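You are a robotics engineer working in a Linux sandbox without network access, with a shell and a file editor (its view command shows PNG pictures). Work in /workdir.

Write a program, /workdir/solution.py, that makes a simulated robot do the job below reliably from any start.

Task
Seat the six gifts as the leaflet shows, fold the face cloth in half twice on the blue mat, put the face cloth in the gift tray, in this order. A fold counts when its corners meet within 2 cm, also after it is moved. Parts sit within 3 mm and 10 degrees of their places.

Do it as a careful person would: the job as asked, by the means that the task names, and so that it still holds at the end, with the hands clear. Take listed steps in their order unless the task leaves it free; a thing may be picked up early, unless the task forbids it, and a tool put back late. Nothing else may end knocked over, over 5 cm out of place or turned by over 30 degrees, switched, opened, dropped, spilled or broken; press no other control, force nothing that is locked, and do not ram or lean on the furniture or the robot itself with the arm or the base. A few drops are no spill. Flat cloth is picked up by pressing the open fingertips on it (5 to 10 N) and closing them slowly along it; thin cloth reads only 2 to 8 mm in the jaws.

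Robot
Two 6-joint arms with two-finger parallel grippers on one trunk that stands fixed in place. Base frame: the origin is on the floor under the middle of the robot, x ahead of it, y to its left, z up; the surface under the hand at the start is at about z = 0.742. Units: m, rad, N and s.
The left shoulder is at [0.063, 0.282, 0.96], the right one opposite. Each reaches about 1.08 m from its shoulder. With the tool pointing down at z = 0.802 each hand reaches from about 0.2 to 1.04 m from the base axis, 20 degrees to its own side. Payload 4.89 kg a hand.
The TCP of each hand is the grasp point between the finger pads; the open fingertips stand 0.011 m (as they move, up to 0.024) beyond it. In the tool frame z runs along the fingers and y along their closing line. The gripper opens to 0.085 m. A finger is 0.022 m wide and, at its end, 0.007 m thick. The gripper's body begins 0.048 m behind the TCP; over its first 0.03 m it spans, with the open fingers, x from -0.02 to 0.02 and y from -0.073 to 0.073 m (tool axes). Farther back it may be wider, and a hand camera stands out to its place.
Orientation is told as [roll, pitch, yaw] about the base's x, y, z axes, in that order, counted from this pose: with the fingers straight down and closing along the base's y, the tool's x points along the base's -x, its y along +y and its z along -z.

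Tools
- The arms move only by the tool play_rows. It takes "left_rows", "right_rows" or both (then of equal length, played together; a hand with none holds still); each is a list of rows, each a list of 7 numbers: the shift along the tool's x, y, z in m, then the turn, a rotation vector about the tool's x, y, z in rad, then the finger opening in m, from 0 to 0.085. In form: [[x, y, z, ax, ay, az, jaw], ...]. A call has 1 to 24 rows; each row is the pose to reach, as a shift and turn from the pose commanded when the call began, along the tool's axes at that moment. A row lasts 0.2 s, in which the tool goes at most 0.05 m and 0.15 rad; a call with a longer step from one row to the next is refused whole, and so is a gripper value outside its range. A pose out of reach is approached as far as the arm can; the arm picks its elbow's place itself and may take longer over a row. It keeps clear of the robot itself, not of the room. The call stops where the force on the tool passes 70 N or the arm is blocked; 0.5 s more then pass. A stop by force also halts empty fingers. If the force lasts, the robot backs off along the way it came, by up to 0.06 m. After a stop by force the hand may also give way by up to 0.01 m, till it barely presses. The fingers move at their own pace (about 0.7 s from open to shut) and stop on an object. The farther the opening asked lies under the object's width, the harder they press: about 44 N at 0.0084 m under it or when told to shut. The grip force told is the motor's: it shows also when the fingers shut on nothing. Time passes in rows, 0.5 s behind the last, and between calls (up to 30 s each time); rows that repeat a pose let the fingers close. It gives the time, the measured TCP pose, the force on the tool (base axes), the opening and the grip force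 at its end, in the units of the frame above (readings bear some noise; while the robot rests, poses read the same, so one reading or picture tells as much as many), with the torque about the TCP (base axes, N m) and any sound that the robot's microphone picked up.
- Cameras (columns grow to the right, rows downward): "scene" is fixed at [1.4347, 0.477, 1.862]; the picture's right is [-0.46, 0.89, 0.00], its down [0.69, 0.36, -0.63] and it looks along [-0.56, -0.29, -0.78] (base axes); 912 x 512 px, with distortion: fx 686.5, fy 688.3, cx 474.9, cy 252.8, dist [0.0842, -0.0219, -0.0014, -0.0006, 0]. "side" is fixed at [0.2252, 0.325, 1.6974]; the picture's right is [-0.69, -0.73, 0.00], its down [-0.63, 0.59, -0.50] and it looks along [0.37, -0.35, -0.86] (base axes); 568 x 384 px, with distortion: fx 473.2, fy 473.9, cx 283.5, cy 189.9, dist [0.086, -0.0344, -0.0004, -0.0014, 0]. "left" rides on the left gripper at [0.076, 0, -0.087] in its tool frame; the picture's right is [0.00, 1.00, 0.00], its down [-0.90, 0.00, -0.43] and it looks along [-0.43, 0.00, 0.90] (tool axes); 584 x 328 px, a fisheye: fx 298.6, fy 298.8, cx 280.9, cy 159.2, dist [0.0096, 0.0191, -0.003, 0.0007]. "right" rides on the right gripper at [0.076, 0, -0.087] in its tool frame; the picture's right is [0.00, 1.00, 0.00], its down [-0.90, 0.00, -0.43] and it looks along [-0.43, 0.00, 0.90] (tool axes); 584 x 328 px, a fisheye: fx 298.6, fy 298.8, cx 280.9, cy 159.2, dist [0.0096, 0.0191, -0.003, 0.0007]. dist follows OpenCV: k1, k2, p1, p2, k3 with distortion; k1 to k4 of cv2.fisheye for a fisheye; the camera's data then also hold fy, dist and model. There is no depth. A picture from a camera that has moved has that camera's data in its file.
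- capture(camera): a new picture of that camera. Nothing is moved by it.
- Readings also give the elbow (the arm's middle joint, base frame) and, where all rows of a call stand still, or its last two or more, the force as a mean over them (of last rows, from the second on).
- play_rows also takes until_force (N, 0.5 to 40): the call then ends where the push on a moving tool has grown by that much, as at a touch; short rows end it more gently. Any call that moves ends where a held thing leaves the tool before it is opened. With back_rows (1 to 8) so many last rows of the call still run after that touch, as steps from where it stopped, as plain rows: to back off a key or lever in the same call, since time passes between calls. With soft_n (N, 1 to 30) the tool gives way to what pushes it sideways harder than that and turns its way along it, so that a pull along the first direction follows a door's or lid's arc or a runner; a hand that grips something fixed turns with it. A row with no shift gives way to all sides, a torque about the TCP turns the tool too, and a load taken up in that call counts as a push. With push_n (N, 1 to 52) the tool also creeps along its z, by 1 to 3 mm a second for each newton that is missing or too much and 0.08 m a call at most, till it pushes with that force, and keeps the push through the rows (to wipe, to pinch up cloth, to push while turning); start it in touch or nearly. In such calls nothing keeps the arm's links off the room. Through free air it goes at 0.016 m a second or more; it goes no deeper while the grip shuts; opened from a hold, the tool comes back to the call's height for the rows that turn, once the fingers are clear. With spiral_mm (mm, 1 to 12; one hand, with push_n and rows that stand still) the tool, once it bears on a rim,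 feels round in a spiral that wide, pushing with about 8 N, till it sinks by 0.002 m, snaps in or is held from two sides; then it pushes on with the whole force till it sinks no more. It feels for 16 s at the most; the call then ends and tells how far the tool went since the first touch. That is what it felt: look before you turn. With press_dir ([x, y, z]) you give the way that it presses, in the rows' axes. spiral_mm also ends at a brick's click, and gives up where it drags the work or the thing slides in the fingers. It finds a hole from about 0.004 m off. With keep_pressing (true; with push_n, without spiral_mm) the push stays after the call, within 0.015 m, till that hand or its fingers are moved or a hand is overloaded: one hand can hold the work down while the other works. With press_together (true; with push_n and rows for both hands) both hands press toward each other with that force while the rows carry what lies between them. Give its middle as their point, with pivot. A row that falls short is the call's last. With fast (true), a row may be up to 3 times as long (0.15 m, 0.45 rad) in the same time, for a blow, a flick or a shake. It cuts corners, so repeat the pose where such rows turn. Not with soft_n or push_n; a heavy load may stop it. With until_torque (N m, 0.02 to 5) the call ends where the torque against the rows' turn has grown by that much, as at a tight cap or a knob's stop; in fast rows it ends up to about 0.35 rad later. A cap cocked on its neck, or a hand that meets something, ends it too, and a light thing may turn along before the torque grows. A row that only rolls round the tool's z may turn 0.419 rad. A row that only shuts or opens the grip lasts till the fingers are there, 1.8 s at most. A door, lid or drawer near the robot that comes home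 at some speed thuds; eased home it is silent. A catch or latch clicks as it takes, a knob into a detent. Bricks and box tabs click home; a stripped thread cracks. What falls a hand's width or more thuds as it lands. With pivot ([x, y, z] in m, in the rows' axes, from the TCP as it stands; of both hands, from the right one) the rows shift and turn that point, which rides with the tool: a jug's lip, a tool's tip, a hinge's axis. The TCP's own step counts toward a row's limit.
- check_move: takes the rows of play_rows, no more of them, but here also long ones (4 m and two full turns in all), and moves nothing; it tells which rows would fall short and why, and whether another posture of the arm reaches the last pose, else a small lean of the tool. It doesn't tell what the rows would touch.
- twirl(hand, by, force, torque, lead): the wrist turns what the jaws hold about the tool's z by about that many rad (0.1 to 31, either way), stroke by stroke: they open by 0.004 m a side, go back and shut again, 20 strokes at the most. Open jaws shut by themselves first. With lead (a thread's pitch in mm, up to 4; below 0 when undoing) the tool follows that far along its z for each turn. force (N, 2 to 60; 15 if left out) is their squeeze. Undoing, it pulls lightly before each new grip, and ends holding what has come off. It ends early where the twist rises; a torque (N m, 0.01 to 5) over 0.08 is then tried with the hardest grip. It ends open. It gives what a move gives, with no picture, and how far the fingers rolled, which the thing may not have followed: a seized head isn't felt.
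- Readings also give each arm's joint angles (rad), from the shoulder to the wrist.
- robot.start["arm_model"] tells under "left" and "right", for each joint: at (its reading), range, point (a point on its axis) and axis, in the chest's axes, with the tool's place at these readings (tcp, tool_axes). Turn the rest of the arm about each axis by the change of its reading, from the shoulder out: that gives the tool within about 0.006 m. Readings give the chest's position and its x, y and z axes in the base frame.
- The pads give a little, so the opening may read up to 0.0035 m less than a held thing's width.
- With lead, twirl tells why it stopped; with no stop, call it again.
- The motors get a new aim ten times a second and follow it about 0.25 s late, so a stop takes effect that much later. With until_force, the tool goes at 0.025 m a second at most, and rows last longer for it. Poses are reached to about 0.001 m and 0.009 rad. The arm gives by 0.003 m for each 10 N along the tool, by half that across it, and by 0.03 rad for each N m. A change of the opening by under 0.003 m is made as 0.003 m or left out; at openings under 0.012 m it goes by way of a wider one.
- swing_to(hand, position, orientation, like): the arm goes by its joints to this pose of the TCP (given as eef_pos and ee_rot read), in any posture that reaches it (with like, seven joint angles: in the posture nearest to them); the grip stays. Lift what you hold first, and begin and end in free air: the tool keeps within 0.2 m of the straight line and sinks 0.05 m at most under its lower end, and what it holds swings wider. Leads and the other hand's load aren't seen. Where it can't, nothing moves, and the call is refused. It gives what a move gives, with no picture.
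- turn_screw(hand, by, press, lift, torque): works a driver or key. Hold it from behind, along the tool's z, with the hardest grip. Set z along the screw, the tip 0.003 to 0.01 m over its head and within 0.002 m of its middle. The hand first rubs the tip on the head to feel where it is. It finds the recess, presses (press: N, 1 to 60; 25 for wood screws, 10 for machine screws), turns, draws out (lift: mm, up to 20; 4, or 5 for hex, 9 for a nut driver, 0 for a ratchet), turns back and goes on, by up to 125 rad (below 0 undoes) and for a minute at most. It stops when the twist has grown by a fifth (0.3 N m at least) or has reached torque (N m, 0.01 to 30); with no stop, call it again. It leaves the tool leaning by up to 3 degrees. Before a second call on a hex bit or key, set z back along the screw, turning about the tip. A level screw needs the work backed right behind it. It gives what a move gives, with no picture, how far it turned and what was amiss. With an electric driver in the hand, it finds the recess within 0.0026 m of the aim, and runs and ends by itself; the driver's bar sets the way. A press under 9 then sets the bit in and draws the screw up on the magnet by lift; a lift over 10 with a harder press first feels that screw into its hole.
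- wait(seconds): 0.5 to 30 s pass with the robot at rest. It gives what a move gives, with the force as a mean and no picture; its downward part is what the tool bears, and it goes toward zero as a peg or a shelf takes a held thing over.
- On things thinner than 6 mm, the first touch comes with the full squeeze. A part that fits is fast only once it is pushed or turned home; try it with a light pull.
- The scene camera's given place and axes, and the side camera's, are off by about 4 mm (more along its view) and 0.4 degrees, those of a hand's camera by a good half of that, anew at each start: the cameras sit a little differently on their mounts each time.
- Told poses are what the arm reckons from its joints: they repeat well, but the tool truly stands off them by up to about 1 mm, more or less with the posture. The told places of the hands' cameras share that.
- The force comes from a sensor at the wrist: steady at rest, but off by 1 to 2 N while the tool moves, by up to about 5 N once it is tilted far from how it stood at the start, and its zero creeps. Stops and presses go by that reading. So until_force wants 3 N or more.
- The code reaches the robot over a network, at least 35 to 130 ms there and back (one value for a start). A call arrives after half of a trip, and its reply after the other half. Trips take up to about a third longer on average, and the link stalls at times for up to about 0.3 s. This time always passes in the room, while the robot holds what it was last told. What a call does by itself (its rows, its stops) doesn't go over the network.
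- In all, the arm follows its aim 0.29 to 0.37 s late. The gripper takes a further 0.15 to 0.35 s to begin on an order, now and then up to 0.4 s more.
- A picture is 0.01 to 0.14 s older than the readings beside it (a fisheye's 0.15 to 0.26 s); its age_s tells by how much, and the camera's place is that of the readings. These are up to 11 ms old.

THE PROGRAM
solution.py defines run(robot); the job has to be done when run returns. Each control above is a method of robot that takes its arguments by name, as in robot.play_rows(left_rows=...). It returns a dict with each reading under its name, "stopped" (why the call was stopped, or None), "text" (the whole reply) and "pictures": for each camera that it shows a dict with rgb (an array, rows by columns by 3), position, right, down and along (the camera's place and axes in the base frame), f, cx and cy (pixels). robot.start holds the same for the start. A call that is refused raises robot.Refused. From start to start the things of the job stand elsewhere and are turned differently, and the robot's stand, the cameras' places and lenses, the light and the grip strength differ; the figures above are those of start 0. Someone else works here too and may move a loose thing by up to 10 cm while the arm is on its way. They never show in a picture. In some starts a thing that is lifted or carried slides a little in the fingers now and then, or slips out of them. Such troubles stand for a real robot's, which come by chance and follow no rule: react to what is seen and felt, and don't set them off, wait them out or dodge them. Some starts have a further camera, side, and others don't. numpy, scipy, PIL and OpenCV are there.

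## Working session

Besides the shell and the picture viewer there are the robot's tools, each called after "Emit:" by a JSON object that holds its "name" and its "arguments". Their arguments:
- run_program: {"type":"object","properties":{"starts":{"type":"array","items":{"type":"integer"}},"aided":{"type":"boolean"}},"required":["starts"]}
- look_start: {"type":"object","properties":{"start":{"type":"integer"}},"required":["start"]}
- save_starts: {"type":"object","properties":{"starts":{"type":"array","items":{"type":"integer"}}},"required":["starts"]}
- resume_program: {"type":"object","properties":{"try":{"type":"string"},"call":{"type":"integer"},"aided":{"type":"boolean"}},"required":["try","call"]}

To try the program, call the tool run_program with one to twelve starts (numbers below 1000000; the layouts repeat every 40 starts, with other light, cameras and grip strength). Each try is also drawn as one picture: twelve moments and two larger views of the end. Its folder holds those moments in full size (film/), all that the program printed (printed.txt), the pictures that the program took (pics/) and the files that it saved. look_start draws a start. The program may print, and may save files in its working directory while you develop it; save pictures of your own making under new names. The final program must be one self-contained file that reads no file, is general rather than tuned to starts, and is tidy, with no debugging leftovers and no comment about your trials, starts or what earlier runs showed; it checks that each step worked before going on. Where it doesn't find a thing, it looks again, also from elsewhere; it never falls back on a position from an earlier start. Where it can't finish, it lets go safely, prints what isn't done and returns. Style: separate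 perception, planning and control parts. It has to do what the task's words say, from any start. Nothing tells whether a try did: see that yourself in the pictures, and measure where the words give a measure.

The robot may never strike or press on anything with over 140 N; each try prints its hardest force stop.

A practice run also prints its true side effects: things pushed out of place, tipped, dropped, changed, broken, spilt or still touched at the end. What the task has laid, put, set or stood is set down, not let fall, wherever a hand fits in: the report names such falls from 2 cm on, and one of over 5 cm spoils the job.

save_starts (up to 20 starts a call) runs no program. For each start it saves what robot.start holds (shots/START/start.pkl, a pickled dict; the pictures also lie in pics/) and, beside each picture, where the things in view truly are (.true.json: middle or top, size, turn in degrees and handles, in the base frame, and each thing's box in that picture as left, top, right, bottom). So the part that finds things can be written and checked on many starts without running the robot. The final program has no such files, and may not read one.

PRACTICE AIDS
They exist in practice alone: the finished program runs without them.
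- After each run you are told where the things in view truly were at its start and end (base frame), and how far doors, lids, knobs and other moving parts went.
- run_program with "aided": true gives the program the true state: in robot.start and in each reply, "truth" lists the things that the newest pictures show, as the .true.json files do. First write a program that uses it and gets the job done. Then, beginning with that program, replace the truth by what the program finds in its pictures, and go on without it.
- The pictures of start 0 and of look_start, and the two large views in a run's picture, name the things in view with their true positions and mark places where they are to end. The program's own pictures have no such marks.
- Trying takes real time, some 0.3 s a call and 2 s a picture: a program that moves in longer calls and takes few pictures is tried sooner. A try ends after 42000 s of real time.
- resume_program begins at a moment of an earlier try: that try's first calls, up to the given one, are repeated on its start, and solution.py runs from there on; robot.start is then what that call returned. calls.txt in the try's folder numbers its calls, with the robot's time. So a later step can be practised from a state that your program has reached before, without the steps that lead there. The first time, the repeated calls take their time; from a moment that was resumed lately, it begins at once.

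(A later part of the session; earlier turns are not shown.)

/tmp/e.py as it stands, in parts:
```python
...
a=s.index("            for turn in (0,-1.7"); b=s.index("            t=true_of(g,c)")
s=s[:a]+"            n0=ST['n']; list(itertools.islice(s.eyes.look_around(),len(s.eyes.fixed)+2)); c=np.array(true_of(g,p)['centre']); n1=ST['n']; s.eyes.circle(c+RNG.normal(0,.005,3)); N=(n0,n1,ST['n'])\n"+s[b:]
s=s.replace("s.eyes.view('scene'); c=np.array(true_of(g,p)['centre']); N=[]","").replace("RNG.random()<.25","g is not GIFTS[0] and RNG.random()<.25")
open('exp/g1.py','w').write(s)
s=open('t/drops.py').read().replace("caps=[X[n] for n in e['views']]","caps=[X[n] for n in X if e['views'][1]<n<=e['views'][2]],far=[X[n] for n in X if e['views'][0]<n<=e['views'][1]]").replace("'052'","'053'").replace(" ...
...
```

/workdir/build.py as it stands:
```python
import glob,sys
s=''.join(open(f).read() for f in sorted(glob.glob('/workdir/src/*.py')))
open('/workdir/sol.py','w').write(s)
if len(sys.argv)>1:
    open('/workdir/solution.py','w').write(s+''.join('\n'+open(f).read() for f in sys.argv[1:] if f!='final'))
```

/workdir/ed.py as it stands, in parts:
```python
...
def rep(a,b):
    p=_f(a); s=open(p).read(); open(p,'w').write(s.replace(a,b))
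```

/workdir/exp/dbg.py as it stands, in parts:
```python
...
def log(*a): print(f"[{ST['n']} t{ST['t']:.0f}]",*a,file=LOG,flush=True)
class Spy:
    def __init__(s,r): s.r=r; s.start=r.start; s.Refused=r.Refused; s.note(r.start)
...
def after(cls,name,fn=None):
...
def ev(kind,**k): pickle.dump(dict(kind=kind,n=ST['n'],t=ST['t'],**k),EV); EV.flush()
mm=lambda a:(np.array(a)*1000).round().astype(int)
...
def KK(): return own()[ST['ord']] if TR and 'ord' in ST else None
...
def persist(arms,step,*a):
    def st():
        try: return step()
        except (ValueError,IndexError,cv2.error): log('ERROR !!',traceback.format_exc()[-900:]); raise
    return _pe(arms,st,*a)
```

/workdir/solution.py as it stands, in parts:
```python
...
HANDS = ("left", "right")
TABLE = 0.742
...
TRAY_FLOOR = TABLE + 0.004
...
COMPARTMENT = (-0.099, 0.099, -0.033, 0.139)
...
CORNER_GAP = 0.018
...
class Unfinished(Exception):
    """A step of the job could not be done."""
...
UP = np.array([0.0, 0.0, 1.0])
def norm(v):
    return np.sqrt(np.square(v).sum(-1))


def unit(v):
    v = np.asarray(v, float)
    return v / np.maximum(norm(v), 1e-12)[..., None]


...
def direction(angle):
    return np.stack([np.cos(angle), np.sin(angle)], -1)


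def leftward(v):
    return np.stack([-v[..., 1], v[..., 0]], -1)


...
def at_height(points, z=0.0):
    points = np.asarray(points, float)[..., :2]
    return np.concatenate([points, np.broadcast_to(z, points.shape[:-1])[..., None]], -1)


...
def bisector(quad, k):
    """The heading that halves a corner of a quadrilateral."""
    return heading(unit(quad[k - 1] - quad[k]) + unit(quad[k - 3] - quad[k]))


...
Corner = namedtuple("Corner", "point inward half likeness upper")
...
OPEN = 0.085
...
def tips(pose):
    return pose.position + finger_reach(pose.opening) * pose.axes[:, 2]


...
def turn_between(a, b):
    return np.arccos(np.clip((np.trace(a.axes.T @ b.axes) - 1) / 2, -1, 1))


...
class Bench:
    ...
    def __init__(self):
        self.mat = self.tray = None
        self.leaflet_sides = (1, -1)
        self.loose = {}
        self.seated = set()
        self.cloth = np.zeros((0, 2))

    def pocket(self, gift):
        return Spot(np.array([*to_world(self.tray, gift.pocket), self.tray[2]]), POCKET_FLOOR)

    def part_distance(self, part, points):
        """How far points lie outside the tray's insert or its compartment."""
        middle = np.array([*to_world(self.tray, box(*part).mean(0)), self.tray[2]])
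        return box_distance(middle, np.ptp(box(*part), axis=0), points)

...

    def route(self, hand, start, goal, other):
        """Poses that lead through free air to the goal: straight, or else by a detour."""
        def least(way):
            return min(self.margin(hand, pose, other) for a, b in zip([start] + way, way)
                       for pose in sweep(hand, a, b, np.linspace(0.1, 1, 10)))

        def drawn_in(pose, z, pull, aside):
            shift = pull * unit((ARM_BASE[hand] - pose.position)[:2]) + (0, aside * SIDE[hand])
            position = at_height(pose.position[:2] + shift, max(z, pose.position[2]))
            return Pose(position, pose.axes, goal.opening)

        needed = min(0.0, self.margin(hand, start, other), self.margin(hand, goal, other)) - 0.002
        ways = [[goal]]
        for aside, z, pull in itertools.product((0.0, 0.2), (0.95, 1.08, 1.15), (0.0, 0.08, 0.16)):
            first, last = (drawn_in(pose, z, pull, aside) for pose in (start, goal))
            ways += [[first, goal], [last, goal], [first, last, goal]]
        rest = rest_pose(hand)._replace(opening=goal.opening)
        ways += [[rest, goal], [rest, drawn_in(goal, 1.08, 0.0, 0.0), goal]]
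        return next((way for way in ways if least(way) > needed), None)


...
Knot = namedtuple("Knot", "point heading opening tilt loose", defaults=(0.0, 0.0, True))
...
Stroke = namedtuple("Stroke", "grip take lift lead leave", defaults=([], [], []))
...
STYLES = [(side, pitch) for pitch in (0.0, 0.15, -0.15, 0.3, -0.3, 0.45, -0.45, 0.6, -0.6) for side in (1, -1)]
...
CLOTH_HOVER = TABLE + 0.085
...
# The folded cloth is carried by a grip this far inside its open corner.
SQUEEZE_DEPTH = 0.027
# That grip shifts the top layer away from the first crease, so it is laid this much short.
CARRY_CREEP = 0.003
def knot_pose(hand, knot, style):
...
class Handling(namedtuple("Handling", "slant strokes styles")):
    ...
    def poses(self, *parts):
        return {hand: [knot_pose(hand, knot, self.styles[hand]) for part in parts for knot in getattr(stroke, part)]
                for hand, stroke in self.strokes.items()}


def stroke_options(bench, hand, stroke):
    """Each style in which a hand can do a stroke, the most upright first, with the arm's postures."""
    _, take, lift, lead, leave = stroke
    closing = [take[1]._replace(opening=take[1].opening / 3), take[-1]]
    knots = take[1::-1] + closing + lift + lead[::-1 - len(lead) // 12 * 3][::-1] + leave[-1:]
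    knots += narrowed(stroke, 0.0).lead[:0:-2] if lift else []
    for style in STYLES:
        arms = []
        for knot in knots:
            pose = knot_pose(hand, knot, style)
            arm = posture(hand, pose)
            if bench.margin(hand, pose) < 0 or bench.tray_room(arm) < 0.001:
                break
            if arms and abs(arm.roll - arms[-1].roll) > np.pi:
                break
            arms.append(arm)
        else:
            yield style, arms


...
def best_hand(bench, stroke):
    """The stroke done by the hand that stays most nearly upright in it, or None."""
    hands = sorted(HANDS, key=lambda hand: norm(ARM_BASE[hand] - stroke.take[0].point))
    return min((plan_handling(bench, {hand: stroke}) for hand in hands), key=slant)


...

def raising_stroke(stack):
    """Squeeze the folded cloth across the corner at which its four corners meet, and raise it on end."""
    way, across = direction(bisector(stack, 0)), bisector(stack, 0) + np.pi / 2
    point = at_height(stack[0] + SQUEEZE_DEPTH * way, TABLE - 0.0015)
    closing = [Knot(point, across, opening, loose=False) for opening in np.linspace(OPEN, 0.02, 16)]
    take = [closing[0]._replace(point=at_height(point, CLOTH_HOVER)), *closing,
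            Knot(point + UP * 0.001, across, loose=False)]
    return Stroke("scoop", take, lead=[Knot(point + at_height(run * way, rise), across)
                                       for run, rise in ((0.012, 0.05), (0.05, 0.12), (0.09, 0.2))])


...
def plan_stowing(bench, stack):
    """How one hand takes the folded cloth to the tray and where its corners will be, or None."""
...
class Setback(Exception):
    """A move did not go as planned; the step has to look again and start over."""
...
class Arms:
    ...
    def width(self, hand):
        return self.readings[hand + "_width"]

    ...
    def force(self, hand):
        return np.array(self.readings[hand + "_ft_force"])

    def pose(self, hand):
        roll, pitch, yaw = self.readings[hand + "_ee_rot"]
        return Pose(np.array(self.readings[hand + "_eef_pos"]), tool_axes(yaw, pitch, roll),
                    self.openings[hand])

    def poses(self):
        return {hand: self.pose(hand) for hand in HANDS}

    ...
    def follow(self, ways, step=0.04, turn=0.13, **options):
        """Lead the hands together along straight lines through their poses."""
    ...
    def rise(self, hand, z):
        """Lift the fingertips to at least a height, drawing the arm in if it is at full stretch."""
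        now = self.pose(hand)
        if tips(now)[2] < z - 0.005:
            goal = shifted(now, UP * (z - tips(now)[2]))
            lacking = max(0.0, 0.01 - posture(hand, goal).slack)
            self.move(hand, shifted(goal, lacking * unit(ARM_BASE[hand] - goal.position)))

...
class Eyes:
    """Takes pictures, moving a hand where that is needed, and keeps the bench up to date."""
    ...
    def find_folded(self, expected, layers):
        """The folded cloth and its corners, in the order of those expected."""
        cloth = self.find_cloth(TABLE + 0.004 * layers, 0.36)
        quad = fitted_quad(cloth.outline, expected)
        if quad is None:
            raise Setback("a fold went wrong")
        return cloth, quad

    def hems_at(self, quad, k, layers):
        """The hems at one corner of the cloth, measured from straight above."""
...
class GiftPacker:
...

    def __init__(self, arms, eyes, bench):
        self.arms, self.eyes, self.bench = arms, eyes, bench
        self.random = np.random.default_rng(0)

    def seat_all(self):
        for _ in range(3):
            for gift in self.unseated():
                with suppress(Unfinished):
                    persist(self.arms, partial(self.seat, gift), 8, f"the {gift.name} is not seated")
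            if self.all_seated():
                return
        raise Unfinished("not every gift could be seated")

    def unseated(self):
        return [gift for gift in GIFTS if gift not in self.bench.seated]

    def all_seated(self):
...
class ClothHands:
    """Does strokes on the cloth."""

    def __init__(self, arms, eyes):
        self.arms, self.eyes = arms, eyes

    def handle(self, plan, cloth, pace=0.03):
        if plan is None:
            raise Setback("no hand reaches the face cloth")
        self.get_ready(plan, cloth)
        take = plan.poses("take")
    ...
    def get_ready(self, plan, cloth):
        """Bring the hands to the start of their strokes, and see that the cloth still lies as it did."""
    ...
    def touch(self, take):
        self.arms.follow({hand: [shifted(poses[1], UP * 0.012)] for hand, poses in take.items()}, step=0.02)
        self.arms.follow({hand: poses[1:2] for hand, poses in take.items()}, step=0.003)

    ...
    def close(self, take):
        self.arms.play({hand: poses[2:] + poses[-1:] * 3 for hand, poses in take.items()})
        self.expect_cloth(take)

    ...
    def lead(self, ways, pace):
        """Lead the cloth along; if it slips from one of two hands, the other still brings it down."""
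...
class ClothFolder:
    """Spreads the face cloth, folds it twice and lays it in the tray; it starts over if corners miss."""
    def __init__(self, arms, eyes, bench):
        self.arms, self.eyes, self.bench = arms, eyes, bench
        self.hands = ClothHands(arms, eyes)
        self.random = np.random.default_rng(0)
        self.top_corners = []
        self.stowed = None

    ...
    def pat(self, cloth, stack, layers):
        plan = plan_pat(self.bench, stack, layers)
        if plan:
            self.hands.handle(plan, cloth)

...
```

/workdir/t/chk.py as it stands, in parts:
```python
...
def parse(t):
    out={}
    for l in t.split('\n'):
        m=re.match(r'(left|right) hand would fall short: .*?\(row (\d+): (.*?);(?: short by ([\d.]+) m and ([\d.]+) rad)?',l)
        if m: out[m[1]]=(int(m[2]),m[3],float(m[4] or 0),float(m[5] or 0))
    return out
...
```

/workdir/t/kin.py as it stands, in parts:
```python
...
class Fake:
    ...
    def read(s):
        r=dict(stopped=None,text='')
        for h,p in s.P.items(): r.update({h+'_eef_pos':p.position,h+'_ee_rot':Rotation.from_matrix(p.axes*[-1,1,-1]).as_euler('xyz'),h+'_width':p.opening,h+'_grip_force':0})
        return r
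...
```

```bash
cd /workdir && cp -r src src_old9 && cat ed.py && python - <<'E'
from ed import *
rep('''        self.cloth = np.zeros((0, 2))

    def pocket''','''        self.cloth = np.zeros((0, 2))
        self.jams = []

    def pocket''')
rep('''    def route(self, hand, start, goal, other):''','''    def has_jammed(self, hand, pose):
        """Whether a move from about this pose has jammed since the cloth was last handled."""
        return any(hand in jam and norm(jam[hand].position - pose.position) < 0.03
                   and turn_between(jam[hand], pose) < 0.2 for jam in self.jams)

    def route(self, hand, start, goal, other):''')
rep('''    for style in STYLES:
        arms = []
''','''    for style in STYLES:
        if bench.has_jammed(hand, knot_pose(hand, take[0], style)):
            continue
        arms = []
''')
rep('''    def __init__(self, arms, eyes):
        self.arms, self.eyes = arms, eyes

    def handle(self, plan, cloth, pace=0.03):
        if plan is None:
            raise Setback("no hand reaches the face cloth")
        self.get_ready''','''    def __init__(self, arms, eyes, bench):
        self.arms, self.eyes, self.bench = arms, eyes, bench

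    def handle(self, plan, cloth, pace=0.03):
        """Carry out a plan; where it jams, the next one has to begin from other poses."""
        earlier, self.bench.jams = self.bench.jams, []
        if plan is None:
            raise Setback("no hand reaches the face cloth")
        try:
            self.do_strokes(plan, cloth, pace)
        except Jam:
            self.bench.jams = earlier + [{hand: poses[0] for hand, poses in plan.poses("take").items()}]
            raise

    def do_strokes(self, plan, cloth, pace):
        self.get_ready''')
rep('ClothHands(arms, eyes)','ClothHands(arms, eyes, bench)')
rep('''def raising_stroke(stack):
    """Squeeze the folded cloth across the corner at which its four corners meet, and raise it on end."""
    way, across = direction(bisector(stack, 0)), bisector(stack, 0) + np.pi / 2
    point = at_height(stack[0] + SQUEEZE_DEPTH * way, TABLE - 0.0015)
    closing = [Knot(point, across, opening, loose=False) for opening in np.linspace(OPEN, 0.02, 16)]
    take = [closing[0]._replace(point=at_height(point, CLOTH_HOVER)), *closing,
            Knot(point + UP * 0.001, across, loose=False)]
''','''def raising_stroke(stack):
    """Squeeze the folded cloth across the corner at which its four corners meet, and raise it on end."""
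    way, across = direction(bisector(stack, 0)), bisector(stack, 0) + np.pi / 2
    point = at_height(stack[0] + SQUEEZE_DEPTH * way, TABLE - SQUEEZE_PRESS)
    closing = [Knot(point, across, opening, loose=False) for opening in np.linspace(OPEN, 0.02, 20)]
    take = [closing[0]._replace(point=at_height(point, CLOTH_HOVER)), *closing,
            Knot(point + UP * 0.001, across, loose=False)]
''')
rep('SQUEEZE_DEPTH = 0.027\n','SQUEEZE_DEPTH, SQUEEZE_PRESS = 0.027, 0.004\n')
E
cat > exp/q1.py <<'E'
T0=time.time(); MINUTES=100
def uvb(q):
    u,v=unit(q[0]-q[3]+q[1]-q[2]),q[0]-q[1]; return np.array([u,leftward(u)*np.sign(leftward(u)@v)]).T
def tell(tag,q,**x):
    K=KK(); P=K[:,:2]; a=(P-P[0])@uvb(q); log('X',tag,'u',mm(a[1:,0]),'v',mm(a[1:,1]),'z',mm(K[:,2]-TABLE),'S%.0f D%.0f'%(norm(P[:,None]-P).max()*1000,norm(K[:,None]-K).max()*1000),x); ev('tell',tag=tag,K=K,quad=q.copy(),**x)
def snap(h,tag,q):
    A=ST['arms']; ST['eyes'].robot.capture(camera=h); tell(tag,q,F=round(float(A.force(h)[2]-ST['f0'][h]),1),w=round(A.width(h)*1e3,1),g=A.readings[h+'_grip_force'])
def stow(s,cloth,stack):
    persist(s.arms,partial(s.eyes.view_insert,HANDS,0.0,0.25),3,'tray')
    plan=plan_stowing(s.bench,stack)
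    if not plan: raise Setback('no plan')
    P,H,A=plan.handling,s.hands,s.arms; h=list(P.strokes)[0]; H.get_ready(P,cloth); tell('pre',stack); T=P.poses('take')
    H.touch(T); snap(h,'touch',stack); H.close(T); ST.update(w=[round(A.width(h)*1e3,1)],tk=[tips(T[h][1])]); snap(h,'shut',stack)
    H.lead(P.poses('lead'),.012); snap(h,'laid',plan.place); L=P.poses('leave')[h]
    A.follow({h:L[:1]},step=.003,turn=.05); A.follow({h:L[1:]},step=.01); A.rise(h,CLOTH_HOVER); s.bench.cloth=plan.place
    return plan.place
ClothFolder.stow=stow; after(ClothFolder,'stow')
def shuffle(s,cloth,q,last):
    B=uvb(q); c=B@(KK()[:,:2]@B).max(0); way,across=direction(bisector(q,0)),bisector(q,0)+np.pi/2
    for depth,wide in ((.027,OPEN),(.022,.074),(.018,.064)):
        p=at_height(c+depth*way,TRAY_FLOOR-.003); cl=[Knot(p,across,o,loose=False) for o in np.arange(wide,last,-.0034)]
        plan=best_hand(s.bench,Stroke('scoop',[cl[0]._replace(point=at_height(p,CLOTH_HOVER)),*cl],[],[cl[-1]._replace(point=p+UP*.005)],[cl[0]._replace(point=p+UP*z,opening=.064) for z in (.005,.08)]))
        if plan: break
    else: return log('X no room',mm(s.bench.part_distance(COMPARTMENT,c)))
    s.hands.handle(plan,cloth); s.eyes.robot.capture(camera=list(plan.strokes)[0]); tell('shuffled',q,last=last,depth=depth); return True
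def cs(s,place):
    cloth,q=s.eyes.find_folded(place,5); tell('end',q); s.pat(cloth,q,5)
    with suppress(Setback): s.eyes.hems_at(q,0,5)
    tell('pat',q); rg=np.random.default_rng(ST['n'])
    for last in rg.permutation([.04,.025,.012])[:2]:
        if not shuffle(s,cloth,q,float(last)): break
        cloth,q=s.eyes.find_folded(q,5); s.pat(cloth,q,5); cloth,q=s.eyes.find_folded(q,5); tell('spat',q)
    log('DONE min',round((time.time()-T0)/60))
    if time.time()-T0<(MINUTES-25)*60:
        s.top_corners=[Corner(KK()[3,:2],bisector(q,0),np.pi/4,1.,True)]; raise Setback('again')
    return q
ClothFolder.check_stowed=cs; after(ClothFolder,'check_stowed'); CORNER_GAP=.024
_fc=Eyes.find_cloth
def fc2(s,*a):
    if not a and time.time()-T0>MINUTES*60: raise Unfinished('time')
    return _fc(s,*a)
Eyes.find_cloth=fc2
E
python build.py exp/dbg.py exp/q1.py && python -c "import ast;ast.parse(open('solution.py').read())"
```

```text
import glob
def _f(a):
    F=[f for f in sorted(glob.glob('/workdir/src/*.py')) if a in open(f).read()]; assert len(F)==1 and open(F[0]).read().count(a)==1,(a,F); return F[0]
def sub(a,b,new):
    p=_f(a); s=open(p).read(); i=s.index(a); j=s.index(b,i+1) if b else len(s); open(p,'w').write(s[:i]+new+s[j:])
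def rep(a,b):
    p=_f(a); s=open(p).read(); open(p,'w').write(s.replace(a,b))
```

Emit:
{"name": "run_program", "arguments": {"starts": [540,541,543,544,546,547,548,549,551,554,556,557], "aided": true}}

```text
start 540: the program ran to its end; ended at 2687 s after 1116 calls; force stops 0; side effects: none; picture: runs/065_start540/film.png
truly, at the start (base frame, m): gift tray middle [0.445, 0.05, 0.759], turned -179.0 degrees; face cream jar middle [0.601, -0.12, 0.76], turned 54.0 degrees; serum bottle middle [0.785, -0.156, 0.754], turned -17.0 degrees; eye cream pot middle [0.492, -0.164, 0.756], turned -162.0 degrees; lip balm pot middle [0.673, -0.215, 0.756], turned 123.0 degrees; guest soap middle [0.643, 0.006, 0.754], turned -142.0 degrees; guest soap middle [0.715, 0.082, 0.754], turned 130.0 degrees; face cloth middle [0.856, 0.003, 0.769], its own corners [[0.925, 0.024, 0.745], [0.817, -0.013, 0.745], [0.75, -0.032, 0.745], [0.89, -0.053, 0.767]], 25% lying open; blue mat top [0.657, -0.037, 0.742], turned 175.0 degrees; gift tray top [0.446, -0.003, 0.746], turned -179.0 degrees; gift leaflet middle [0.554, -0.375, 0.873], turned 170.0 degrees
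truly, at the end (base frame, m): gift tray middle [0.446, 0.049, 0.759], turned -179.0 degrees; face cream jar middle [0.514, 0.139, 0.784], turned 56.0 degrees; serum bottle middle [0.46, 0.137, 0.778], turned -178.0 degrees; eye cream pot middle [0.414, 0.111, 0.78], turned -169.0 degrees; lip balm pot middle [0.412, 0.162, 0.78], turned 124.0 degrees; guest soap middle [0.368, 0.11, 0.778], turned -179.0 degrees; guest soap middle [0.367, 0.161, 0.778], turned -178.0 degrees; face cloth middle [0.446, -0.001, 0.762], its own corners [[0.383, -0.056, 0.767], [0.391, -0.069, 0.757], [0.393, -0.069, 0.752], [0.401, -0.057, 0.749]], 27% lying open; blue mat top [0.657, -0.037, 0.742], turned 175.0 degrees; gift tray top [0.448, -0.004, 0.746], turned -179.0 degrees; gift leaflet middle [0.554, -0.375, 0.873], turned 170.0 degrees
truly, parts that move: mailer right inner wall turns from 90 (shut) to 0 (open) degrees: 0 at the start, 0 to 0 on the way, 0 at the end; mailer right wall top turns from 90 (shut) to 0 (open) degrees: 0 at the start, 0 to 0 on the way, 0 at the end; mailer right outer wall turns from 90 (shut) to 0 (open) degrees: -0 at the start, -0 to -0 on the way, -0 at the end; mailer right front ear turns from 90 (shut) to 0 (open) degrees: -0 at the start, -0 to -0 on the way, -0 at the end; mailer right back ear turns from 90 (shut) to 0 (open) degrees: 0 at the start, 0 to 0 on the way, 0 at the end
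Done: the six gifts are seated, and the face cloth lies folded twice in the tray.

start 541: the program ran to its end; ended at 2367 s after 997 calls; force stops 0; side effects: none; picture: runs/065_start541/film.png
truly, at the start (base frame, m): gift tray middle [0.474, 0.128, 0.759], turned -172.0 degrees; face cream jar middle [0.642, 0.124, 0.76], turned 35.0 degrees; serum bottle middle [0.702, 0.203, 0.754], turned 105.0 degrees; eye cream pot middle [0.725, 0.031, 0.756], turned -51.0 degrees; lip balm pot middle [0.771, -0.05, 0.756], turned 130.0 degrees; guest soap middle [0.606, -0.092, 0.754], turned -54.0 degrees; guest soap middle [0.664, 0.271, 0.754], turned 163.0 degrees; face cloth middle [0.936, 0.085, 0.767], its own corners [[0.985, 0.148, 0.745], [0.906, 0.051, 0.746], [0.859, 0.008, 0.745], [0.999, 0.05, 0.745]], 22% lying open; blue mat top [0.684, 0.1, 0.742], turned -177.0 degrees; gift tray top [0.482, 0.076, 0.746], turned -172.0 degrees; gift leaflet middle [0.618, -0.249, 0.873], turned -178.0 degrees
truly, at the end (base frame, m): gift tray middle [0.48, 0.126, 0.759], turned -172.0 degrees; face cream jar middle [0.537, 0.223, 0.784], turned 34.0 degrees; serum bottle middle [0.483, 0.215, 0.778], turned -172.0 degrees; eye cream pot middle [0.44, 0.184, 0.78], turned -41.0 degrees; lip balm pot middle [0.433, 0.235, 0.78], turned 139.0 degrees; guest soap middle [0.394, 0.177, 0.778], turned 8.0 degrees; guest soap middle [0.388, 0.228, 0.778], turned -172.0 degrees; face cloth middle [0.483, 0.077, 0.76], its own corners [[0.554, 0.029, 0.751], [0.542, 0.027, 0.749], [0.542, 0.021, 0.769], [0.555, 0.026, 0.76]], 26% lying open; blue mat top [0.684, 0.1, 0.742], turned -177.0 degrees; gift tray top [0.487, 0.074, 0.746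], turned -172.0 degrees
truly, parts that move: mailer right inner wall turns from 90 (shut) to 0 (open) degrees: 0 at the start, 0 to 0 on the way, 0 at the end; mailer right wall top turns from 90 (shut) to 0 (open) degrees: 0 at the start, 0 to 0 on the way, 0 at the end; mailer right outer wall turns from 90 (shut) to 0 (open) degrees: -0 at the start, -0 to -0 on the way, -0 at the end; mailer right front ear turns from 90 (shut) to 0 (open) degrees: -0 at the start, -0 to -0 on the way, -0 at the end; mailer right back ear turns from 90 (shut) to 0 (open) degrees: 0 at the start, 0 to 0 on the way, 0 at the end; mailer right lid wing turns from 90 (shut) to 0 (open) degrees: 0 at the start, 0 to 0 on the way, 0 at the end
Done: the six gifts are seated, and the face cloth lies folded twice in the tray.

start 543: the program ran to its end; ended at 2109 s after 890 calls; force stops 0; side effects: none; picture: runs/065_start543/film.png
truly, at the start (base frame, m): gift tray middle [0.363, -0.057, 0.759], turned 178.0 degrees; face cream jar middle [0.619, -0.235, 0.76], turned 145.0 degrees; serum bottle middle [0.65, 0.059, 0.754], turned 150.0 degrees; eye cream pot middle [0.517, -0.075, 0.756], turned -99.0 degrees; lip balm pot middle [0.558, 0.084, 0.756], turned 130.0 degrees; guest soap middle [0.544, -0.159, 0.754], turned 21.0 degrees; guest soap middle [0.458, 0.138, 0.754], turned 76.0 degrees; face cloth middle [0.831, -0.016, 0.768], its own corners [[0.903, 0.014, 0.745], [0.793, -0.038, 0.747], [0.721, -0.065, 0.745], [0.887, -0.053, 0.774]], 25% lying open; blue mat top [0.615, -0.066, 0.742], turned -179.0 degrees; gift tray top [0.361, -0.11, 0.746], turned 178.0 degrees; gift leaflet middle [0.497, -0.417, 0.873], turned -179.0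 degrees
truly, at the end (base frame, m): gift tray middle [0.366, -0.053, 0.759], turned 176.0 degrees; face cream jar middle [0.44, 0.029, 0.784], turned 148.0 degrees; serum bottle middle [0.387, 0.033, 0.778], turned 176.0 degrees; eye cream pot middle [0.34, 0.012, 0.78], turned -102.0 degrees; lip balm pot middle [0.343, 0.063, 0.78], turned 127.0 degrees; guest soap middle [0.294, 0.015, 0.778], turned -4.0 degrees; guest soap middle [0.298, 0.065, 0.778], turned -4.0 degrees; face cloth middle [0.36, -0.104, 0.759], its own corners [[0.297, -0.164, 0.754], [0.297, -0.159, 0.749], [0.294, -0.15, 0.769], [0.295, -0.164, 0.759]], 26% lying open; blue mat top [0.615, -0.066, 0.742], turned -179.0 degrees; gift tray top [0.362, -0.106, 0.746], turned 176.0 degrees; gift leaflet middle [0.497, -0.417, 0.873], turned -179.0 degrees
truly, parts that move: mailer right inner wall turns from 90 (shut) to 0 (open) degrees: 0 at the start, 0 to 0 on the way, 0 at the end; mailer right wall top turns from 90 (shut) to 0 (open) degrees: 0 at the start, 0 to 0 on the way, 0 at the end; mailer right outer wall turns from 90 (shut) to 0 (open) degrees: -0 at the start, -0 to -0 on the way, -0 at the end; mailer right front ear turns from 90 (shut) to 0 (open) degrees: -0 at the start, -0 to -0 on the way, -0 at the end; mailer right lid wing turns from 90 (shut) to 0 (open) degrees: 0 at the start, 0 to 0 on the way, 0 at the end; mailer right back ear turns from 90 (shut) to 0 (open) degrees: 0 at the start, 0 to 0 on the way, 0 at the end
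Done: the six gifts are seated, and the face cloth lies folded twice in the tray.

start 544: the program ran to its end; ended at 2037 s after 851 calls; force stops 0; side effects: none; picture: runs/065_start544/film.png
truly, at the start (base frame, m): gift tray middle [0.435, -0.147, 0.759], turned 177.0 degrees; face cream jar middle [0.646, -0.302, 0.76], turned -173.0 degrees; serum bottle middle [0.629, -0.177, 0.754], turned -63.0 degrees; eye cream pot middle [0.579, -0.295, 0.756], turned 98.0 degrees; lip balm pot middle [0.767, -0.027, 0.756], turned -23.0 degrees; guest soap middle [0.441, -0.346, 0.754], turned -151.0 degrees; guest soap middle [0.683, -0.078, 0.754], turned -70.0 degrees; face cloth middle [0.924, -0.258, 0.766], its own corners [[1.001, -0.268, 0.745], [0.881, -0.28, 0.749], [0.8, -0.268, 0.745], [0.956, -0.301, 0.787]], 26% lying open; blue mat top [0.677, -0.219, 0.742], turned 172.0 degrees; gift tray top [0.432, -0.2, 0.746], turned 177.0 degrees; gift leaflet middle [0.568, -0.545, 0.873], turned 171.0 degrees
truly, at the end (base frame, m): gift tray middle [0.429, -0.141, 0.759], turned 175.0 degrees; face cream jar middle [0.507, -0.06, 0.784], turned -176.0 degrees; serum bottle middle [0.453, -0.055, 0.778], turned 175.0 degrees; eye cream pot middle [0.404, -0.076, 0.78], turned 94.0 degrees; lip balm pot middle [0.408, -0.025, 0.78], turned -30.0 degrees; guest soap middle [0.359, -0.07, 0.778], turned 176.0 degrees; guest soap middle [0.363, -0.02, 0.778], turned -5.0 degrees; face cloth middle [0.418, -0.197, 0.761], its own corners [[0.463, -0.139, 0.751], [0.483, -0.149, 0.768], [0.48, -0.131, 0.76], [0.477, -0.134, 0.755]], 26% lying open; blue mat top [0.677, -0.219, 0.742], turned 172.0 degrees; gift tray top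 [0.425, -0.193, 0.746], turned 175.0 degrees; gift leaflet middle [0.568, -0.545, 0.873], turned 171.0 degrees
truly, parts that move: mailer right inner wall turns from 90 (shut) to 0 (open) degrees: 0 at the start, 0 to 0 on the way, 0 at the end; mailer right wall top turns from 90 (shut) to 0 (open) degrees: 0 at the start, 0 to 0 on the way, 0 at the end; mailer right back ear turns from 90 (shut) to 0 (open) degrees: 0 at the start, 0 to 0 on the way, 0 at the end; mailer right lid wing turns from 90 (shut) to 0 (open) degrees: 0 at the start, 0 to 0 on the way, 0 at the end
Done: the six gifts are seated, and the face cloth lies folded twice in the tray.

start 546: the program ran to its end; ended at 2186 s after 889 calls; force stops 0; side effects: none; picture: runs/065_start546/film.png
truly, at the start (base frame, m): gift tray middle [0.444, 0.094, 0.759], turned -168.0 degrees; face cream jar middle [0.722, 0.077, 0.76], turned -126.0 degrees; serum bottle middle [0.757, -0.035, 0.754], turned 167.0 degrees; eye cream pot middle [0.666, -0.019, 0.756], turned 150.0 degrees; lip balm pot middle [0.729, 0.17, 0.756], turned -140.0 degrees; guest soap middle [0.581, 0.16, 0.754], turned 80.0 degrees; guest soap middle [0.763, 0.299, 0.754], turned 128.0 degrees; face cloth middle [0.939, 0.117, 0.769], its own corners [[0.979, 0.188, 0.745], [0.914, 0.079, 0.746], [0.882, 0.021, 0.745], [1.003, 0.114, 0.768]], 22% lying open; blue mat top [0.687, 0.098, 0.742], turned -169.0 degrees; gift tray top [0.456, 0.042, 0.746], turned -168.0 degrees; gift leaflet middle [0.697, -0.243, 0.873], turned -170.0 degrees
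truly, at the end (base frame, m): gift tray middle [0.447, 0.098, 0.759], turned -170.0 degrees; face cream jar middle [0.5, 0.196, 0.784], turned -116.0 degrees; serum bottle middle [0.447, 0.187, 0.778], turned -170.0 degrees; eye cream pot middle [0.405, 0.155, 0.78], turned 164.0 degrees; lip balm pot middle [0.396, 0.206, 0.78], turned -131.0 degrees; guest soap middle [0.36, 0.148, 0.778], turned 10.0 degrees; guest soap middle [0.352, 0.197, 0.778], turned -171.0 degrees; face cloth middle [0.441, 0.046, 0.76], its own corners [[0.489, 0.118, 0.749], [0.495, 0.102, 0.749], [0.496, 0.107, 0.77], [0.498, 0.119, 0.753]], 27% lying open; blue mat top [0.687, 0.098, 0.742], turned -169.0 degrees; gift tray top [0.455, 0.046, 0.746], turned -170.0 degrees
truly, parts that move: mailer right inner wall turns from 90 (shut) to 0 (open) degrees: 0 at the start, 0 to 0 on the way, 0 at the end; mailer right wall top turns from 90 (shut) to 0 (open) degrees: 0 at the start, 0 to 0 on the way, 0 at the end; mailer right outer wall turns from 90 (shut) to 0 (open) degrees: -0 at the start, -0 to -0 on the way, -0 at the end; mailer right back ear turns from 90 (shut) to 0 (open) degrees: 0 at the start, 0 to 0 on the way, 0 at the end; mailer right front ear turns from 90 (shut) to 0 (open) degrees: -0 at the start, -0 to -0 on the way, -0 at the end
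Done: the six gifts are seated, and the face cloth lies folded twice in the tray.

start 547: the program ran to its end; ended at 2087 s after 892 calls; force stops 0; side effects: none; picture: runs/065_start547/film.png
truly, at the start (base frame, m): gift tray middle [0.421, 0.029, 0.759], turned -177.0 degrees; face cream jar middle [0.581, 0.086, 0.76], turned -25.0 degrees; serum bottle middle [0.6, -0.195, 0.754], turned 115.0 degrees; eye cream pot middle [0.671, 0.096, 0.756], turned 118.0 degrees; lip balm pot middle [0.656, -0.008, 0.756], turned -92.0 degrees; guest soap middle [0.709, -0.18, 0.754], turned -164.0 degrees; guest soap middle [0.473, -0.204, 0.754], turned 16.0 degrees; face cloth middle [0.874, -0.034, 0.767], its own corners [[0.943, 0.003, 0.745], [0.833, -0.052, 0.748], [0.761, -0.07, 0.745], [0.914, -0.084, 0.745]], 23% lying open; blue mat top [0.642, -0.021, 0.742], turned 180.0 degrees; gift tray top [0.424, -0.024, 0.746], turned -177.0 degrees; gift leaflet middle [0.547, -0.362, 0.873], turned 175.0 degrees; boxed perfume middle [0.794, -0.611, 0.925], turned 96.0 degrees
truly, at the end (base frame, m): gift tray middle [0.421, 0.024, 0.759], turned -179.0 degrees; face cream jar middle [0.489, 0.113, 0.784], turned -25.0 degrees; serum bottle middle [0.435, 0.112, 0.778], turned -180.0 degrees; eye cream pot middle [0.388, 0.086, 0.78], turned 121.0 degrees; lip balm pot middle [0.389, 0.138, 0.78], turned -92.0 degrees; guest soap middle [0.344, 0.086, 0.778], turned -179.0 degrees; guest soap middle [0.343, 0.137, 0.778], turned 0.0 degrees; face cloth middle [0.413, -0.03, 0.76], its own corners [[0.468, -0.098, 0.754], [0.475, -0.096, 0.758], [0.472, -0.085, 0.77], [0.468, -0.084, 0.749]], 26% lying open; blue mat top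 [0.642, -0.021, 0.742], turned 180.0 degrees; gift tray top [0.421, -0.029, 0.746], turned -179.0 degrees; gift leaflet middle [0.547, -0.362, 0.873], turned 175.0 degrees
truly, parts that move: mailer right inner wall turns from 90 (shut) to 0 (open) degrees: 0 at the start, 0 to 0 on the way, 0 at the end; mailer right wall top turns from 90 (shut) to 0 (open) degrees: 0 at the start, 0 to 0 on the way, 0 at the end; mailer right outer wall turns from 90 (shut) to 0 (open) degrees: -0 at the start, -0 to -0 on the way, -0 at the end; mailer right back ear turns from 90 (shut) to 0 (open) degrees: 0 at the start, 0 to 0 on the way, 0 at the end; mailer right lid wing turns from 90 (shut) to 0 (open) degrees: 0 at the start, 0 to 0 on the way, 0 at the end; mailer right front ear turns from 90 (shut) to 0 (open) degrees: -0 at the start, -0 to -0 on the way, -0 at the end
Done: the six gifts are seated, and the face cloth lies folded twice in the tray.

start 548: the program ran to its end; ended at 2797 s after 1156 calls; force stops 0; side effects: none; picture: runs/065_start548/film.png
truly, at the start (base frame, m): gift tray middle [0.394, -0.163, 0.759], turned 176.0 degrees; face cream jar middle [0.607, 0.041, 0.76], turned -123.0 degrees; serum bottle middle [0.626, -0.073, 0.754], turned 33.0 degrees; eye cream pot middle [0.696, -0.13, 0.756], turned 144.0 degrees; lip balm pot middle [0.653, -0.202, 0.756], turned 110.0 degrees; guest soap middle [0.588, -0.151, 0.754], turned -124.0 degrees; guest soap middle [0.735, 0.046, 0.754], turned -17.0 degrees; face cloth middle [0.892, -0.152, 0.768], its own corners [[0.96, -0.117, 0.745], [0.848, -0.167, 0.748], [0.778, -0.184, 0.745], [0.932, -0.206, 0.745]], 23% lying open; blue mat top [0.638, -0.138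, 0.742], turned 177.0 degrees; gift tray top [0.39, -0.216, 0.746], turned 176.0 degrees; gift leaflet middle [0.563, -0.474, 0.873], turned 174.0 degrees; boxed perfume middle [0.763, -0.734, 0.925], turned 94.0 degrees; boxed perfume middle [0.837, -0.737, 0.925], turned 91.0 degrees; boxed perfume middle [0.759, -0.807, 0.925], turned 91.0 degrees
truly, at the end (base frame, m): gift tray middle [0.397, -0.161, 0.759], turned 172.0 degrees; face cream jar middle [0.476, -0.083, 0.784], turned -128.0 degrees; serum bottle middle [0.423, -0.075, 0.778], turned 172.0 degrees; eye cream pot middle [0.375, -0.094, 0.78], turned 141.0 degrees; lip balm pot middle [0.381, -0.043, 0.78], turned 117.0 degrees; guest soap middle [0.329, -0.088, 0.778], turned 172.0 degrees; guest soap middle [0.336, -0.039, 0.778], turned -8.0 degrees; face cloth middle [0.388, -0.212, 0.763], its own corners [[0.445, -0.283, 0.756], [0.443, -0.269, 0.749], [0.423, -0.272, 0.749], [0.427, -0.29, 0.767]], 26% lying open; blue mat top [0.638, -0.138, 0.742], turned 177.0 degrees; gift tray top [0.39, -0.213, 0.746], turned 172.0 degrees; gift leaflet middle [0.563, -0.474, 0.873], turned 174.0 degrees
truly, parts that move: mailer right inner wall turns from 90 (shut) to 0 (open) degrees: 0 at the start, 0 to 0 on the way, 0 at the end; mailer right wall top turns from 90 (shut) to 0 (open) degrees: 0 at the start, 0 to 0 on the way, 0 at the end; mailer right outer wall turns from 90 (shut) to 0 (open) degrees: -0 at the start, -0 to -0 on the way, -0 at the end; mailer right back ear turns from 90 (shut) to 0 (open) degrees: 0 at the start, 0 to 0 on the way, 0 at the end; mailer right lid wing turns from 90 (shut) to 0 (open) degrees: 0 at the start, 0 to 0 on the way, 0 at the end; mailer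 right front ear turns from 90 (shut) to 0 (open) degrees: -0 at the start, -0 to -0 on the way, -0 at the end
Done: the six gifts are seated, and the face cloth lies folded twice in the tray.

start 549: the program ran to its end; ended at 2167 s after 974 calls; force stops 0; side effects: none; picture: runs/065_start549/film.png
truly, at the start (base frame, m): gift tray middle [0.402, -0.085, 0.759], turned -172.0 degrees; face cream jar middle [0.61, 0.016, 0.76], turned 19.0 degrees; serum bottle middle [0.492, 0.136, 0.754], turned -78.0 degrees; eye cream pot middle [0.655, -0.073, 0.756], turned 106.0 degrees; lip balm pot middle [0.588, -0.115, 0.756], turned -57.0 degrees; guest soap middle [0.626, -0.221, 0.754], turned -58.0 degrees; guest soap middle [0.4, 0.125, 0.754], turned -132.0 degrees; face cloth middle [0.881, -0.038, 0.767], its own corners [[0.947, 0.0, 0.745], [0.843, -0.067, 0.746], [0.774, -0.092, 0.745], [0.931, -0.086, 0.76]], 24% lying open; blue mat top [0.642, -0.045, 0.742], turned -178.0 degrees; gift tray top [0.409, -0.137, 0.746], turned -172.0 degrees; gift leaflet middle [0.522, -0.397, 0.873], turned 179.0 degrees
truly, at the end (base frame, m): gift tray middle [0.402, -0.085, 0.759], turned -172.0 degrees; face cream jar middle [0.459, 0.012, 0.784], turned 27.0 degrees; serum bottle middle [0.405, 0.005, 0.778], turned -171.0 degrees; eye cream pot middle [0.362, -0.026, 0.78], turned 110.0 degrees; lip balm pot middle [0.355, 0.023, 0.78], turned -48.0 degrees; guest soap middle [0.317, -0.033, 0.778], turned 9.0 degrees; guest soap middle [0.309, 0.016, 0.778], turned -172.0 degrees; face cloth middle [0.415, -0.13, 0.759], its own corners [[0.494, -0.172, 0.751], [0.48, -0.177, 0.749], [0.486, -0.159, 0.767], [0.49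, -0.177, 0.764]], 27% lying open; blue mat top [0.642, -0.045, 0.742], turned -178.0 degrees; gift tray top [0.41, -0.137, 0.746], turned -172.0 degrees; gift leaflet middle [0.522, -0.397, 0.873], turned 179.0 degrees
truly, parts that move: mailer right inner wall turns from 90 (shut) to 0 (open) degrees: 0 at the start, 0 to 0 on the way, 0 at the end; mailer right wall top turns from 90 (shut) to 0 (open) degrees: 0 at the start, 0 to 0 on the way, 0 at the end; mailer right outer wall turns from 90 (shut) to 0 (open) degrees: -0 at the start, -0 to -0 on the way, -0 at the end; mailer right front ear turns from 90 (shut) to 0 (open) degrees: -0 at the start, -0 to -0 on the way, -0 at the end; mailer right lid wing turns from 90 (shut) to 0 (open) degrees: 0 at the start, 0 to 0 on the way, 0 at the end
Done: the six gifts are seated, and the face cloth lies folded twice in the tray.

start 551: the program ran to its end; ended at 2327 s after 936 calls; force stops 0; side effects: none; picture: runs/065_start551/film.png
truly, at the start (base frame, m): gift tray middle [0.518, -0.012, 0.759], turned -170.0 degrees; face cream jar middle [0.699, 0.188, 0.76], turned 75.0 degrees; serum bottle middle [0.709, -0.015, 0.754], turned 22.0 degrees; eye cream pot middle [0.886, -0.011, 0.756], turned -173.0 degrees; lip balm pot middle [0.827, 0.045, 0.756], turned -17.0 degrees; guest soap middle [0.711, 0.085, 0.754], turned 38.0 degrees; guest soap middle [0.84, 0.193, 0.754], turned -15.0 degrees; face cloth middle [0.949, 0.132, 0.768], its own corners [[1.011, 0.19, 0.745], [0.92, 0.094, 0.747], [0.854, 0.055, 0.745], [1.003, 0.099, 0.757]], 24% lying open; blue mat top [0.771, 0.034, 0.742], turned -168.0 degrees; gift tray top [0.528, -0.064, 0.746], turned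 -170.0 degrees; gift leaflet middle [0.717, -0.319, 0.873], turned -168.0 degrees
truly, at the end (base frame, m): gift tray middle [0.523, -0.012, 0.759], turned -170.0 degrees; face cream jar middle [0.576, 0.087, 0.784], turned 86.0 degrees; serum bottle middle [0.523, 0.077, 0.778], turned -170.0 degrees; eye cream pot middle [0.481, 0.045, 0.78], turned 164.0 degrees; lip balm pot middle [0.472, 0.095, 0.78], turned -7.0 degrees; guest soap middle [0.436, 0.037, 0.778], turned 10.0 degrees; guest soap middle [0.427, 0.087, 0.778], turned 10.0 degrees; face cloth middle [0.523, -0.064, 0.759], its own corners [[0.588, -0.111, 0.771], [0.592, -0.109, 0.749], [0.59, -0.117, 0.757], [0.592, -0.125, 0.761]], 26% lying open; blue mat top [0.771, 0.034, 0.742], turned -168.0 degrees; gift tray top [0.532, -0.064, 0.746], turned -170.0 degrees
truly, parts that move: mailer right inner wall turns from 90 (shut) to 0 (open) degrees: 0 at the start, 0 to 0 on the way, 0 at the end; mailer right wall top turns from 90 (shut) to 0 (open) degrees: 0 at the start, 0 to 0 on the way, 0 at the end; mailer right outer wall turns from 90 (shut) to 0 (open) degrees: -0 at the start, -0 to -0 on the way, -0 at the end; mailer right front ear turns from 90 (shut) to 0 (open) degrees: -0 at the start, -0 to -0 on the way, -0 at the end
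Done: the six gifts are seated, and the face cloth lies folded twice in the tray.

start 554: the program ran to its end; ended at 2026 s after 841 calls; force stops 0; side effects: none; picture: runs/065_start554/film.png
truly, at the start (base frame, m): gift tray middle [0.462, -0.065, 0.759], turned -173.0 degrees; face cream jar middle [0.542, -0.305, 0.76], turned -6.0 degrees; serum bottle middle [0.787, -0.038, 0.754], turned -7.0 degrees; eye cream pot middle [0.681, -0.084, 0.756], turned -19.0 degrees; lip balm pot middle [0.689, -0.019, 0.756], turned -168.0 degrees; guest soap middle [0.753, -0.185, 0.754], turned 15.0 degrees; guest soap middle [0.647, 0.05, 0.754], turned 25.0 degrees; face cloth middle [0.924, -0.044, 0.768], its own corners [[0.985, 0.009, 0.745], [0.892, -0.073, 0.746], [0.836, -0.112, 0.745], [0.984, -0.079, 0.751]], 23% lying open; blue mat top [0.702, -0.117, 0.742], turned -177.0 degrees; gift tray top [0.469, -0.118, 0.746], turned -173.0 degrees; gift leaflet middle [0.698, -0.446, 0.873], turned -177.0 degrees
truly, at the end (base frame, m): gift tray middle [0.464, -0.066, 0.759], turned -173.0 degrees; face cream jar middle [0.523, 0.03, 0.784], turned -28.0 degrees; serum bottle middle [0.468, 0.023, 0.778], turned -174.0 degrees; eye cream pot middle [0.424, -0.006, 0.78], turned -12.0 degrees; lip balm pot middle [0.42, 0.044, 0.78], turned -163.0 degrees; guest soap middle [0.38, -0.013, 0.778], turned 7.0 degrees; guest soap middle [0.374, 0.037, 0.778], turned 7.0 degrees; face cloth middle [0.463, -0.119, 0.761], its own corners [[0.505, -0.05, 0.752], [0.501, -0.041, 0.756], [0.514, -0.042, 0.764], [0.516, -0.056, 0.769]], 26% lying open; blue mat top [0.702, -0.117, 0.742], turned -177.0 degrees; gift tray top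 [0.47, -0.119, 0.746], turned -173.0 degrees
truly, parts that move: mailer right inner wall turns from 90 (shut) to 0 (open) degrees: 0 at the start, 0 to 0 on the way, 0 at the end; mailer right wall top turns from 90 (shut) to 0 (open) degrees: 0 at the start, 0 to 0 on the way, 0 at the end; mailer right back ear turns from 90 (shut) to 0 (open) degrees: 0 at the start, 0 to 0 on the way, 0 at the end; mailer right lid wing turns from 90 (shut) to 0 (open) degrees: 0 at the start, 0 to 0 on the way, 0 at the end
Done: the six gifts are seated, and the face cloth lies folded twice in the tray.

start 556: the program ran to its end; ended at 2261 s after 984 calls; force stops 0; side effects: none; picture: runs/065_start556/film.png
truly, at the start (base frame, m): gift tray middle [0.424, -0.084, 0.759], turned 168.0 degrees; face cream jar middle [0.765, -0.281, 0.76], turned 60.0 degrees; serum bottle middle [0.687, -0.024, 0.754], turned 165.0 degrees; eye cream pot middle [0.648, -0.269, 0.756], turned -43.0 degrees; lip balm pot middle [0.653, -0.163, 0.756], turned -85.0 degrees; guest soap middle [0.581, -0.246, 0.754], turned -144.0 degrees; guest soap middle [0.654, 0.065, 0.754], turned -29.0 degrees; face cloth middle [0.891, -0.079, 0.764], its own corners [[0.967, -0.091, 0.745], [0.845, -0.086, 0.747], [0.764, -0.074, 0.745], [0.922, -0.125, 0.777]], 27% lying open; blue mat top [0.648, -0.122, 0.742], turned 168.0 degrees; gift tray top [0.413, -0.136, 0.746], turned 168.0 degrees; gift leaflet middle [0.507, -0.436, 0.873], turned 171.0 degrees
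truly, at the end (base frame, m): gift tray middle [0.405, -0.08, 0.759], turned 171.0 degrees; face cream jar middle [0.487, -0.004, 0.784], turned 53.0 degrees; serum bottle middle [0.434, 0.004, 0.778], turned 171.0 degrees; eye cream pot middle [0.384, -0.013, 0.78], turned -52.0 degrees; lip balm pot middle [0.391, 0.037, 0.78], turned -91.0 degrees; guest soap middle [0.339, -0.007, 0.778], turned 171.0 degrees; guest soap middle [0.347, 0.042, 0.778], turned -9.0 degrees; face cloth middle [0.388, -0.132, 0.761], its own corners [[0.439, -0.189, 0.749], [0.439, -0.202, 0.75], [0.442, -0.205, 0.758], [0.436, -0.192, 0.769]], 26% lying open; blue mat top [0.648, -0.122, 0.742], turned 168.0 degrees; gift tray top [0.397, -0.133, 0.746], turned 171.0 degrees; gift leaflet middle [0.507, -0.436, 0.873], turned 171.0 degrees
truly, parts that move: mailer right inner wall turns from 90 (shut) to 0 (open) degrees: 0 at the start, 0 to 0 on the way, 0 at the end; mailer right wall top turns from 90 (shut) to 0 (open) degrees: 0 at the start, 0 to 0 on the way, 0 at the end; mailer right outer wall turns from 90 (shut) to 0 (open) degrees: -0 at the start, -0 to -0 on the way, -0 at the end; mailer right front ear turns from 90 (shut) to 0 (open) degrees: -0 at the start, -0 to -0 on the way, -0 at the end; mailer right back ear turns from 90 (shut) to 0 (open) degrees: 0 at the start, 0 to 0 on the way, 0 at the end; mailer right lid wing turns from 90 (shut) to 0 (open) degrees: 0 at the start, 0 to 0 on the way, 0 at the end
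Done: the six gifts are seated, and the face cloth lies folded twice in the tray.

start 557: the program ran to its end; ended at 2228 s after 972 calls; force stops 0; side effects: none; picture: runs/065_start557/film.png
truly, at the start (base frame, m): gift tray middle [0.41, -0.108, 0.759], turned -173.0 degrees; face cream jar middle [0.708, 0.088, 0.76], turned 14.0 degrees; serum bottle middle [0.615, -0.007, 0.754], turned 147.0 degrees; eye cream pot middle [0.704, -0.153, 0.756], turned 177.0 degrees; lip balm pot middle [0.574, -0.166, 0.756], turned 142.0 degrees; guest soap middle [0.787, -0.211, 0.754], turned -67.0 degrees; guest soap middle [0.597, 0.075, 0.754], turned 142.0 degrees; face cloth middle [0.809, -0.105, 0.768], its own corners [[0.856, -0.041, 0.745], [0.787, -0.146, 0.748], [0.746, -0.202, 0.745], [0.871, -0.12, 0.764]], 24% lying open; blue mat top [0.658, -0.09, 0.742], turned -178.0 degrees; gift tray top [0.416, -0.16, 0.746], turned -173.0 degrees; gift leaflet middle [0.609, -0.439, 0.873], turned 180.0 degrees
truly, at the end (base frame, m): gift tray middle [0.417, -0.106, 0.759], turned -173.0 degrees; face cream jar middle [0.476, -0.01, 0.784], turned 20.0 degrees; serum bottle middle [0.422, -0.016, 0.778], turned -173.0 degrees; eye cream pot middle [0.378, -0.046, 0.78], turned -177.0 degrees; lip balm pot middle [0.373, 0.004, 0.78], turned 150.0 degrees; guest soap middle [0.333, -0.052, 0.778], turned 7.0 degrees; guest soap middle [0.328, -0.002, 0.778], turned -173.0 degrees; face cloth middle [0.435, -0.151, 0.76], its own corners [[0.5, -0.21, 0.754], [0.49, -0.206, 0.749], [0.507, -0.19, 0.765], [0.5, -0.208, 0.76]], 26% lying open; blue mat top [0.658, -0.09, 0.742], turned -178.0 degrees; gift tray top [0.423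, -0.158, 0.746], turned -173.0 degrees; gift leaflet middle [0.609, -0.439, 0.873], turned 180.0 degrees
truly, parts that move: mailer right inner wall turns from 90 (shut) to 0 (open) degrees: 0 at the start, 0 to 0 on the way, 0 at the end; mailer right wall top turns from 90 (shut) to 0 (open) degrees: 0 at the start, 0 to 0 on the way, 0 at the end; mailer right lid wing turns from 90 (shut) to 0 (open) degrees: 0 at the start, 0 to 0 on the way, 0 at the end; mailer right back ear turns from 90 (shut) to 0 (open) degrees: 0 at the start, 0 to 0 on the way, 0 at the end
Done: the six gifts are seated, and the face cloth lies folded twice in the tray.
```

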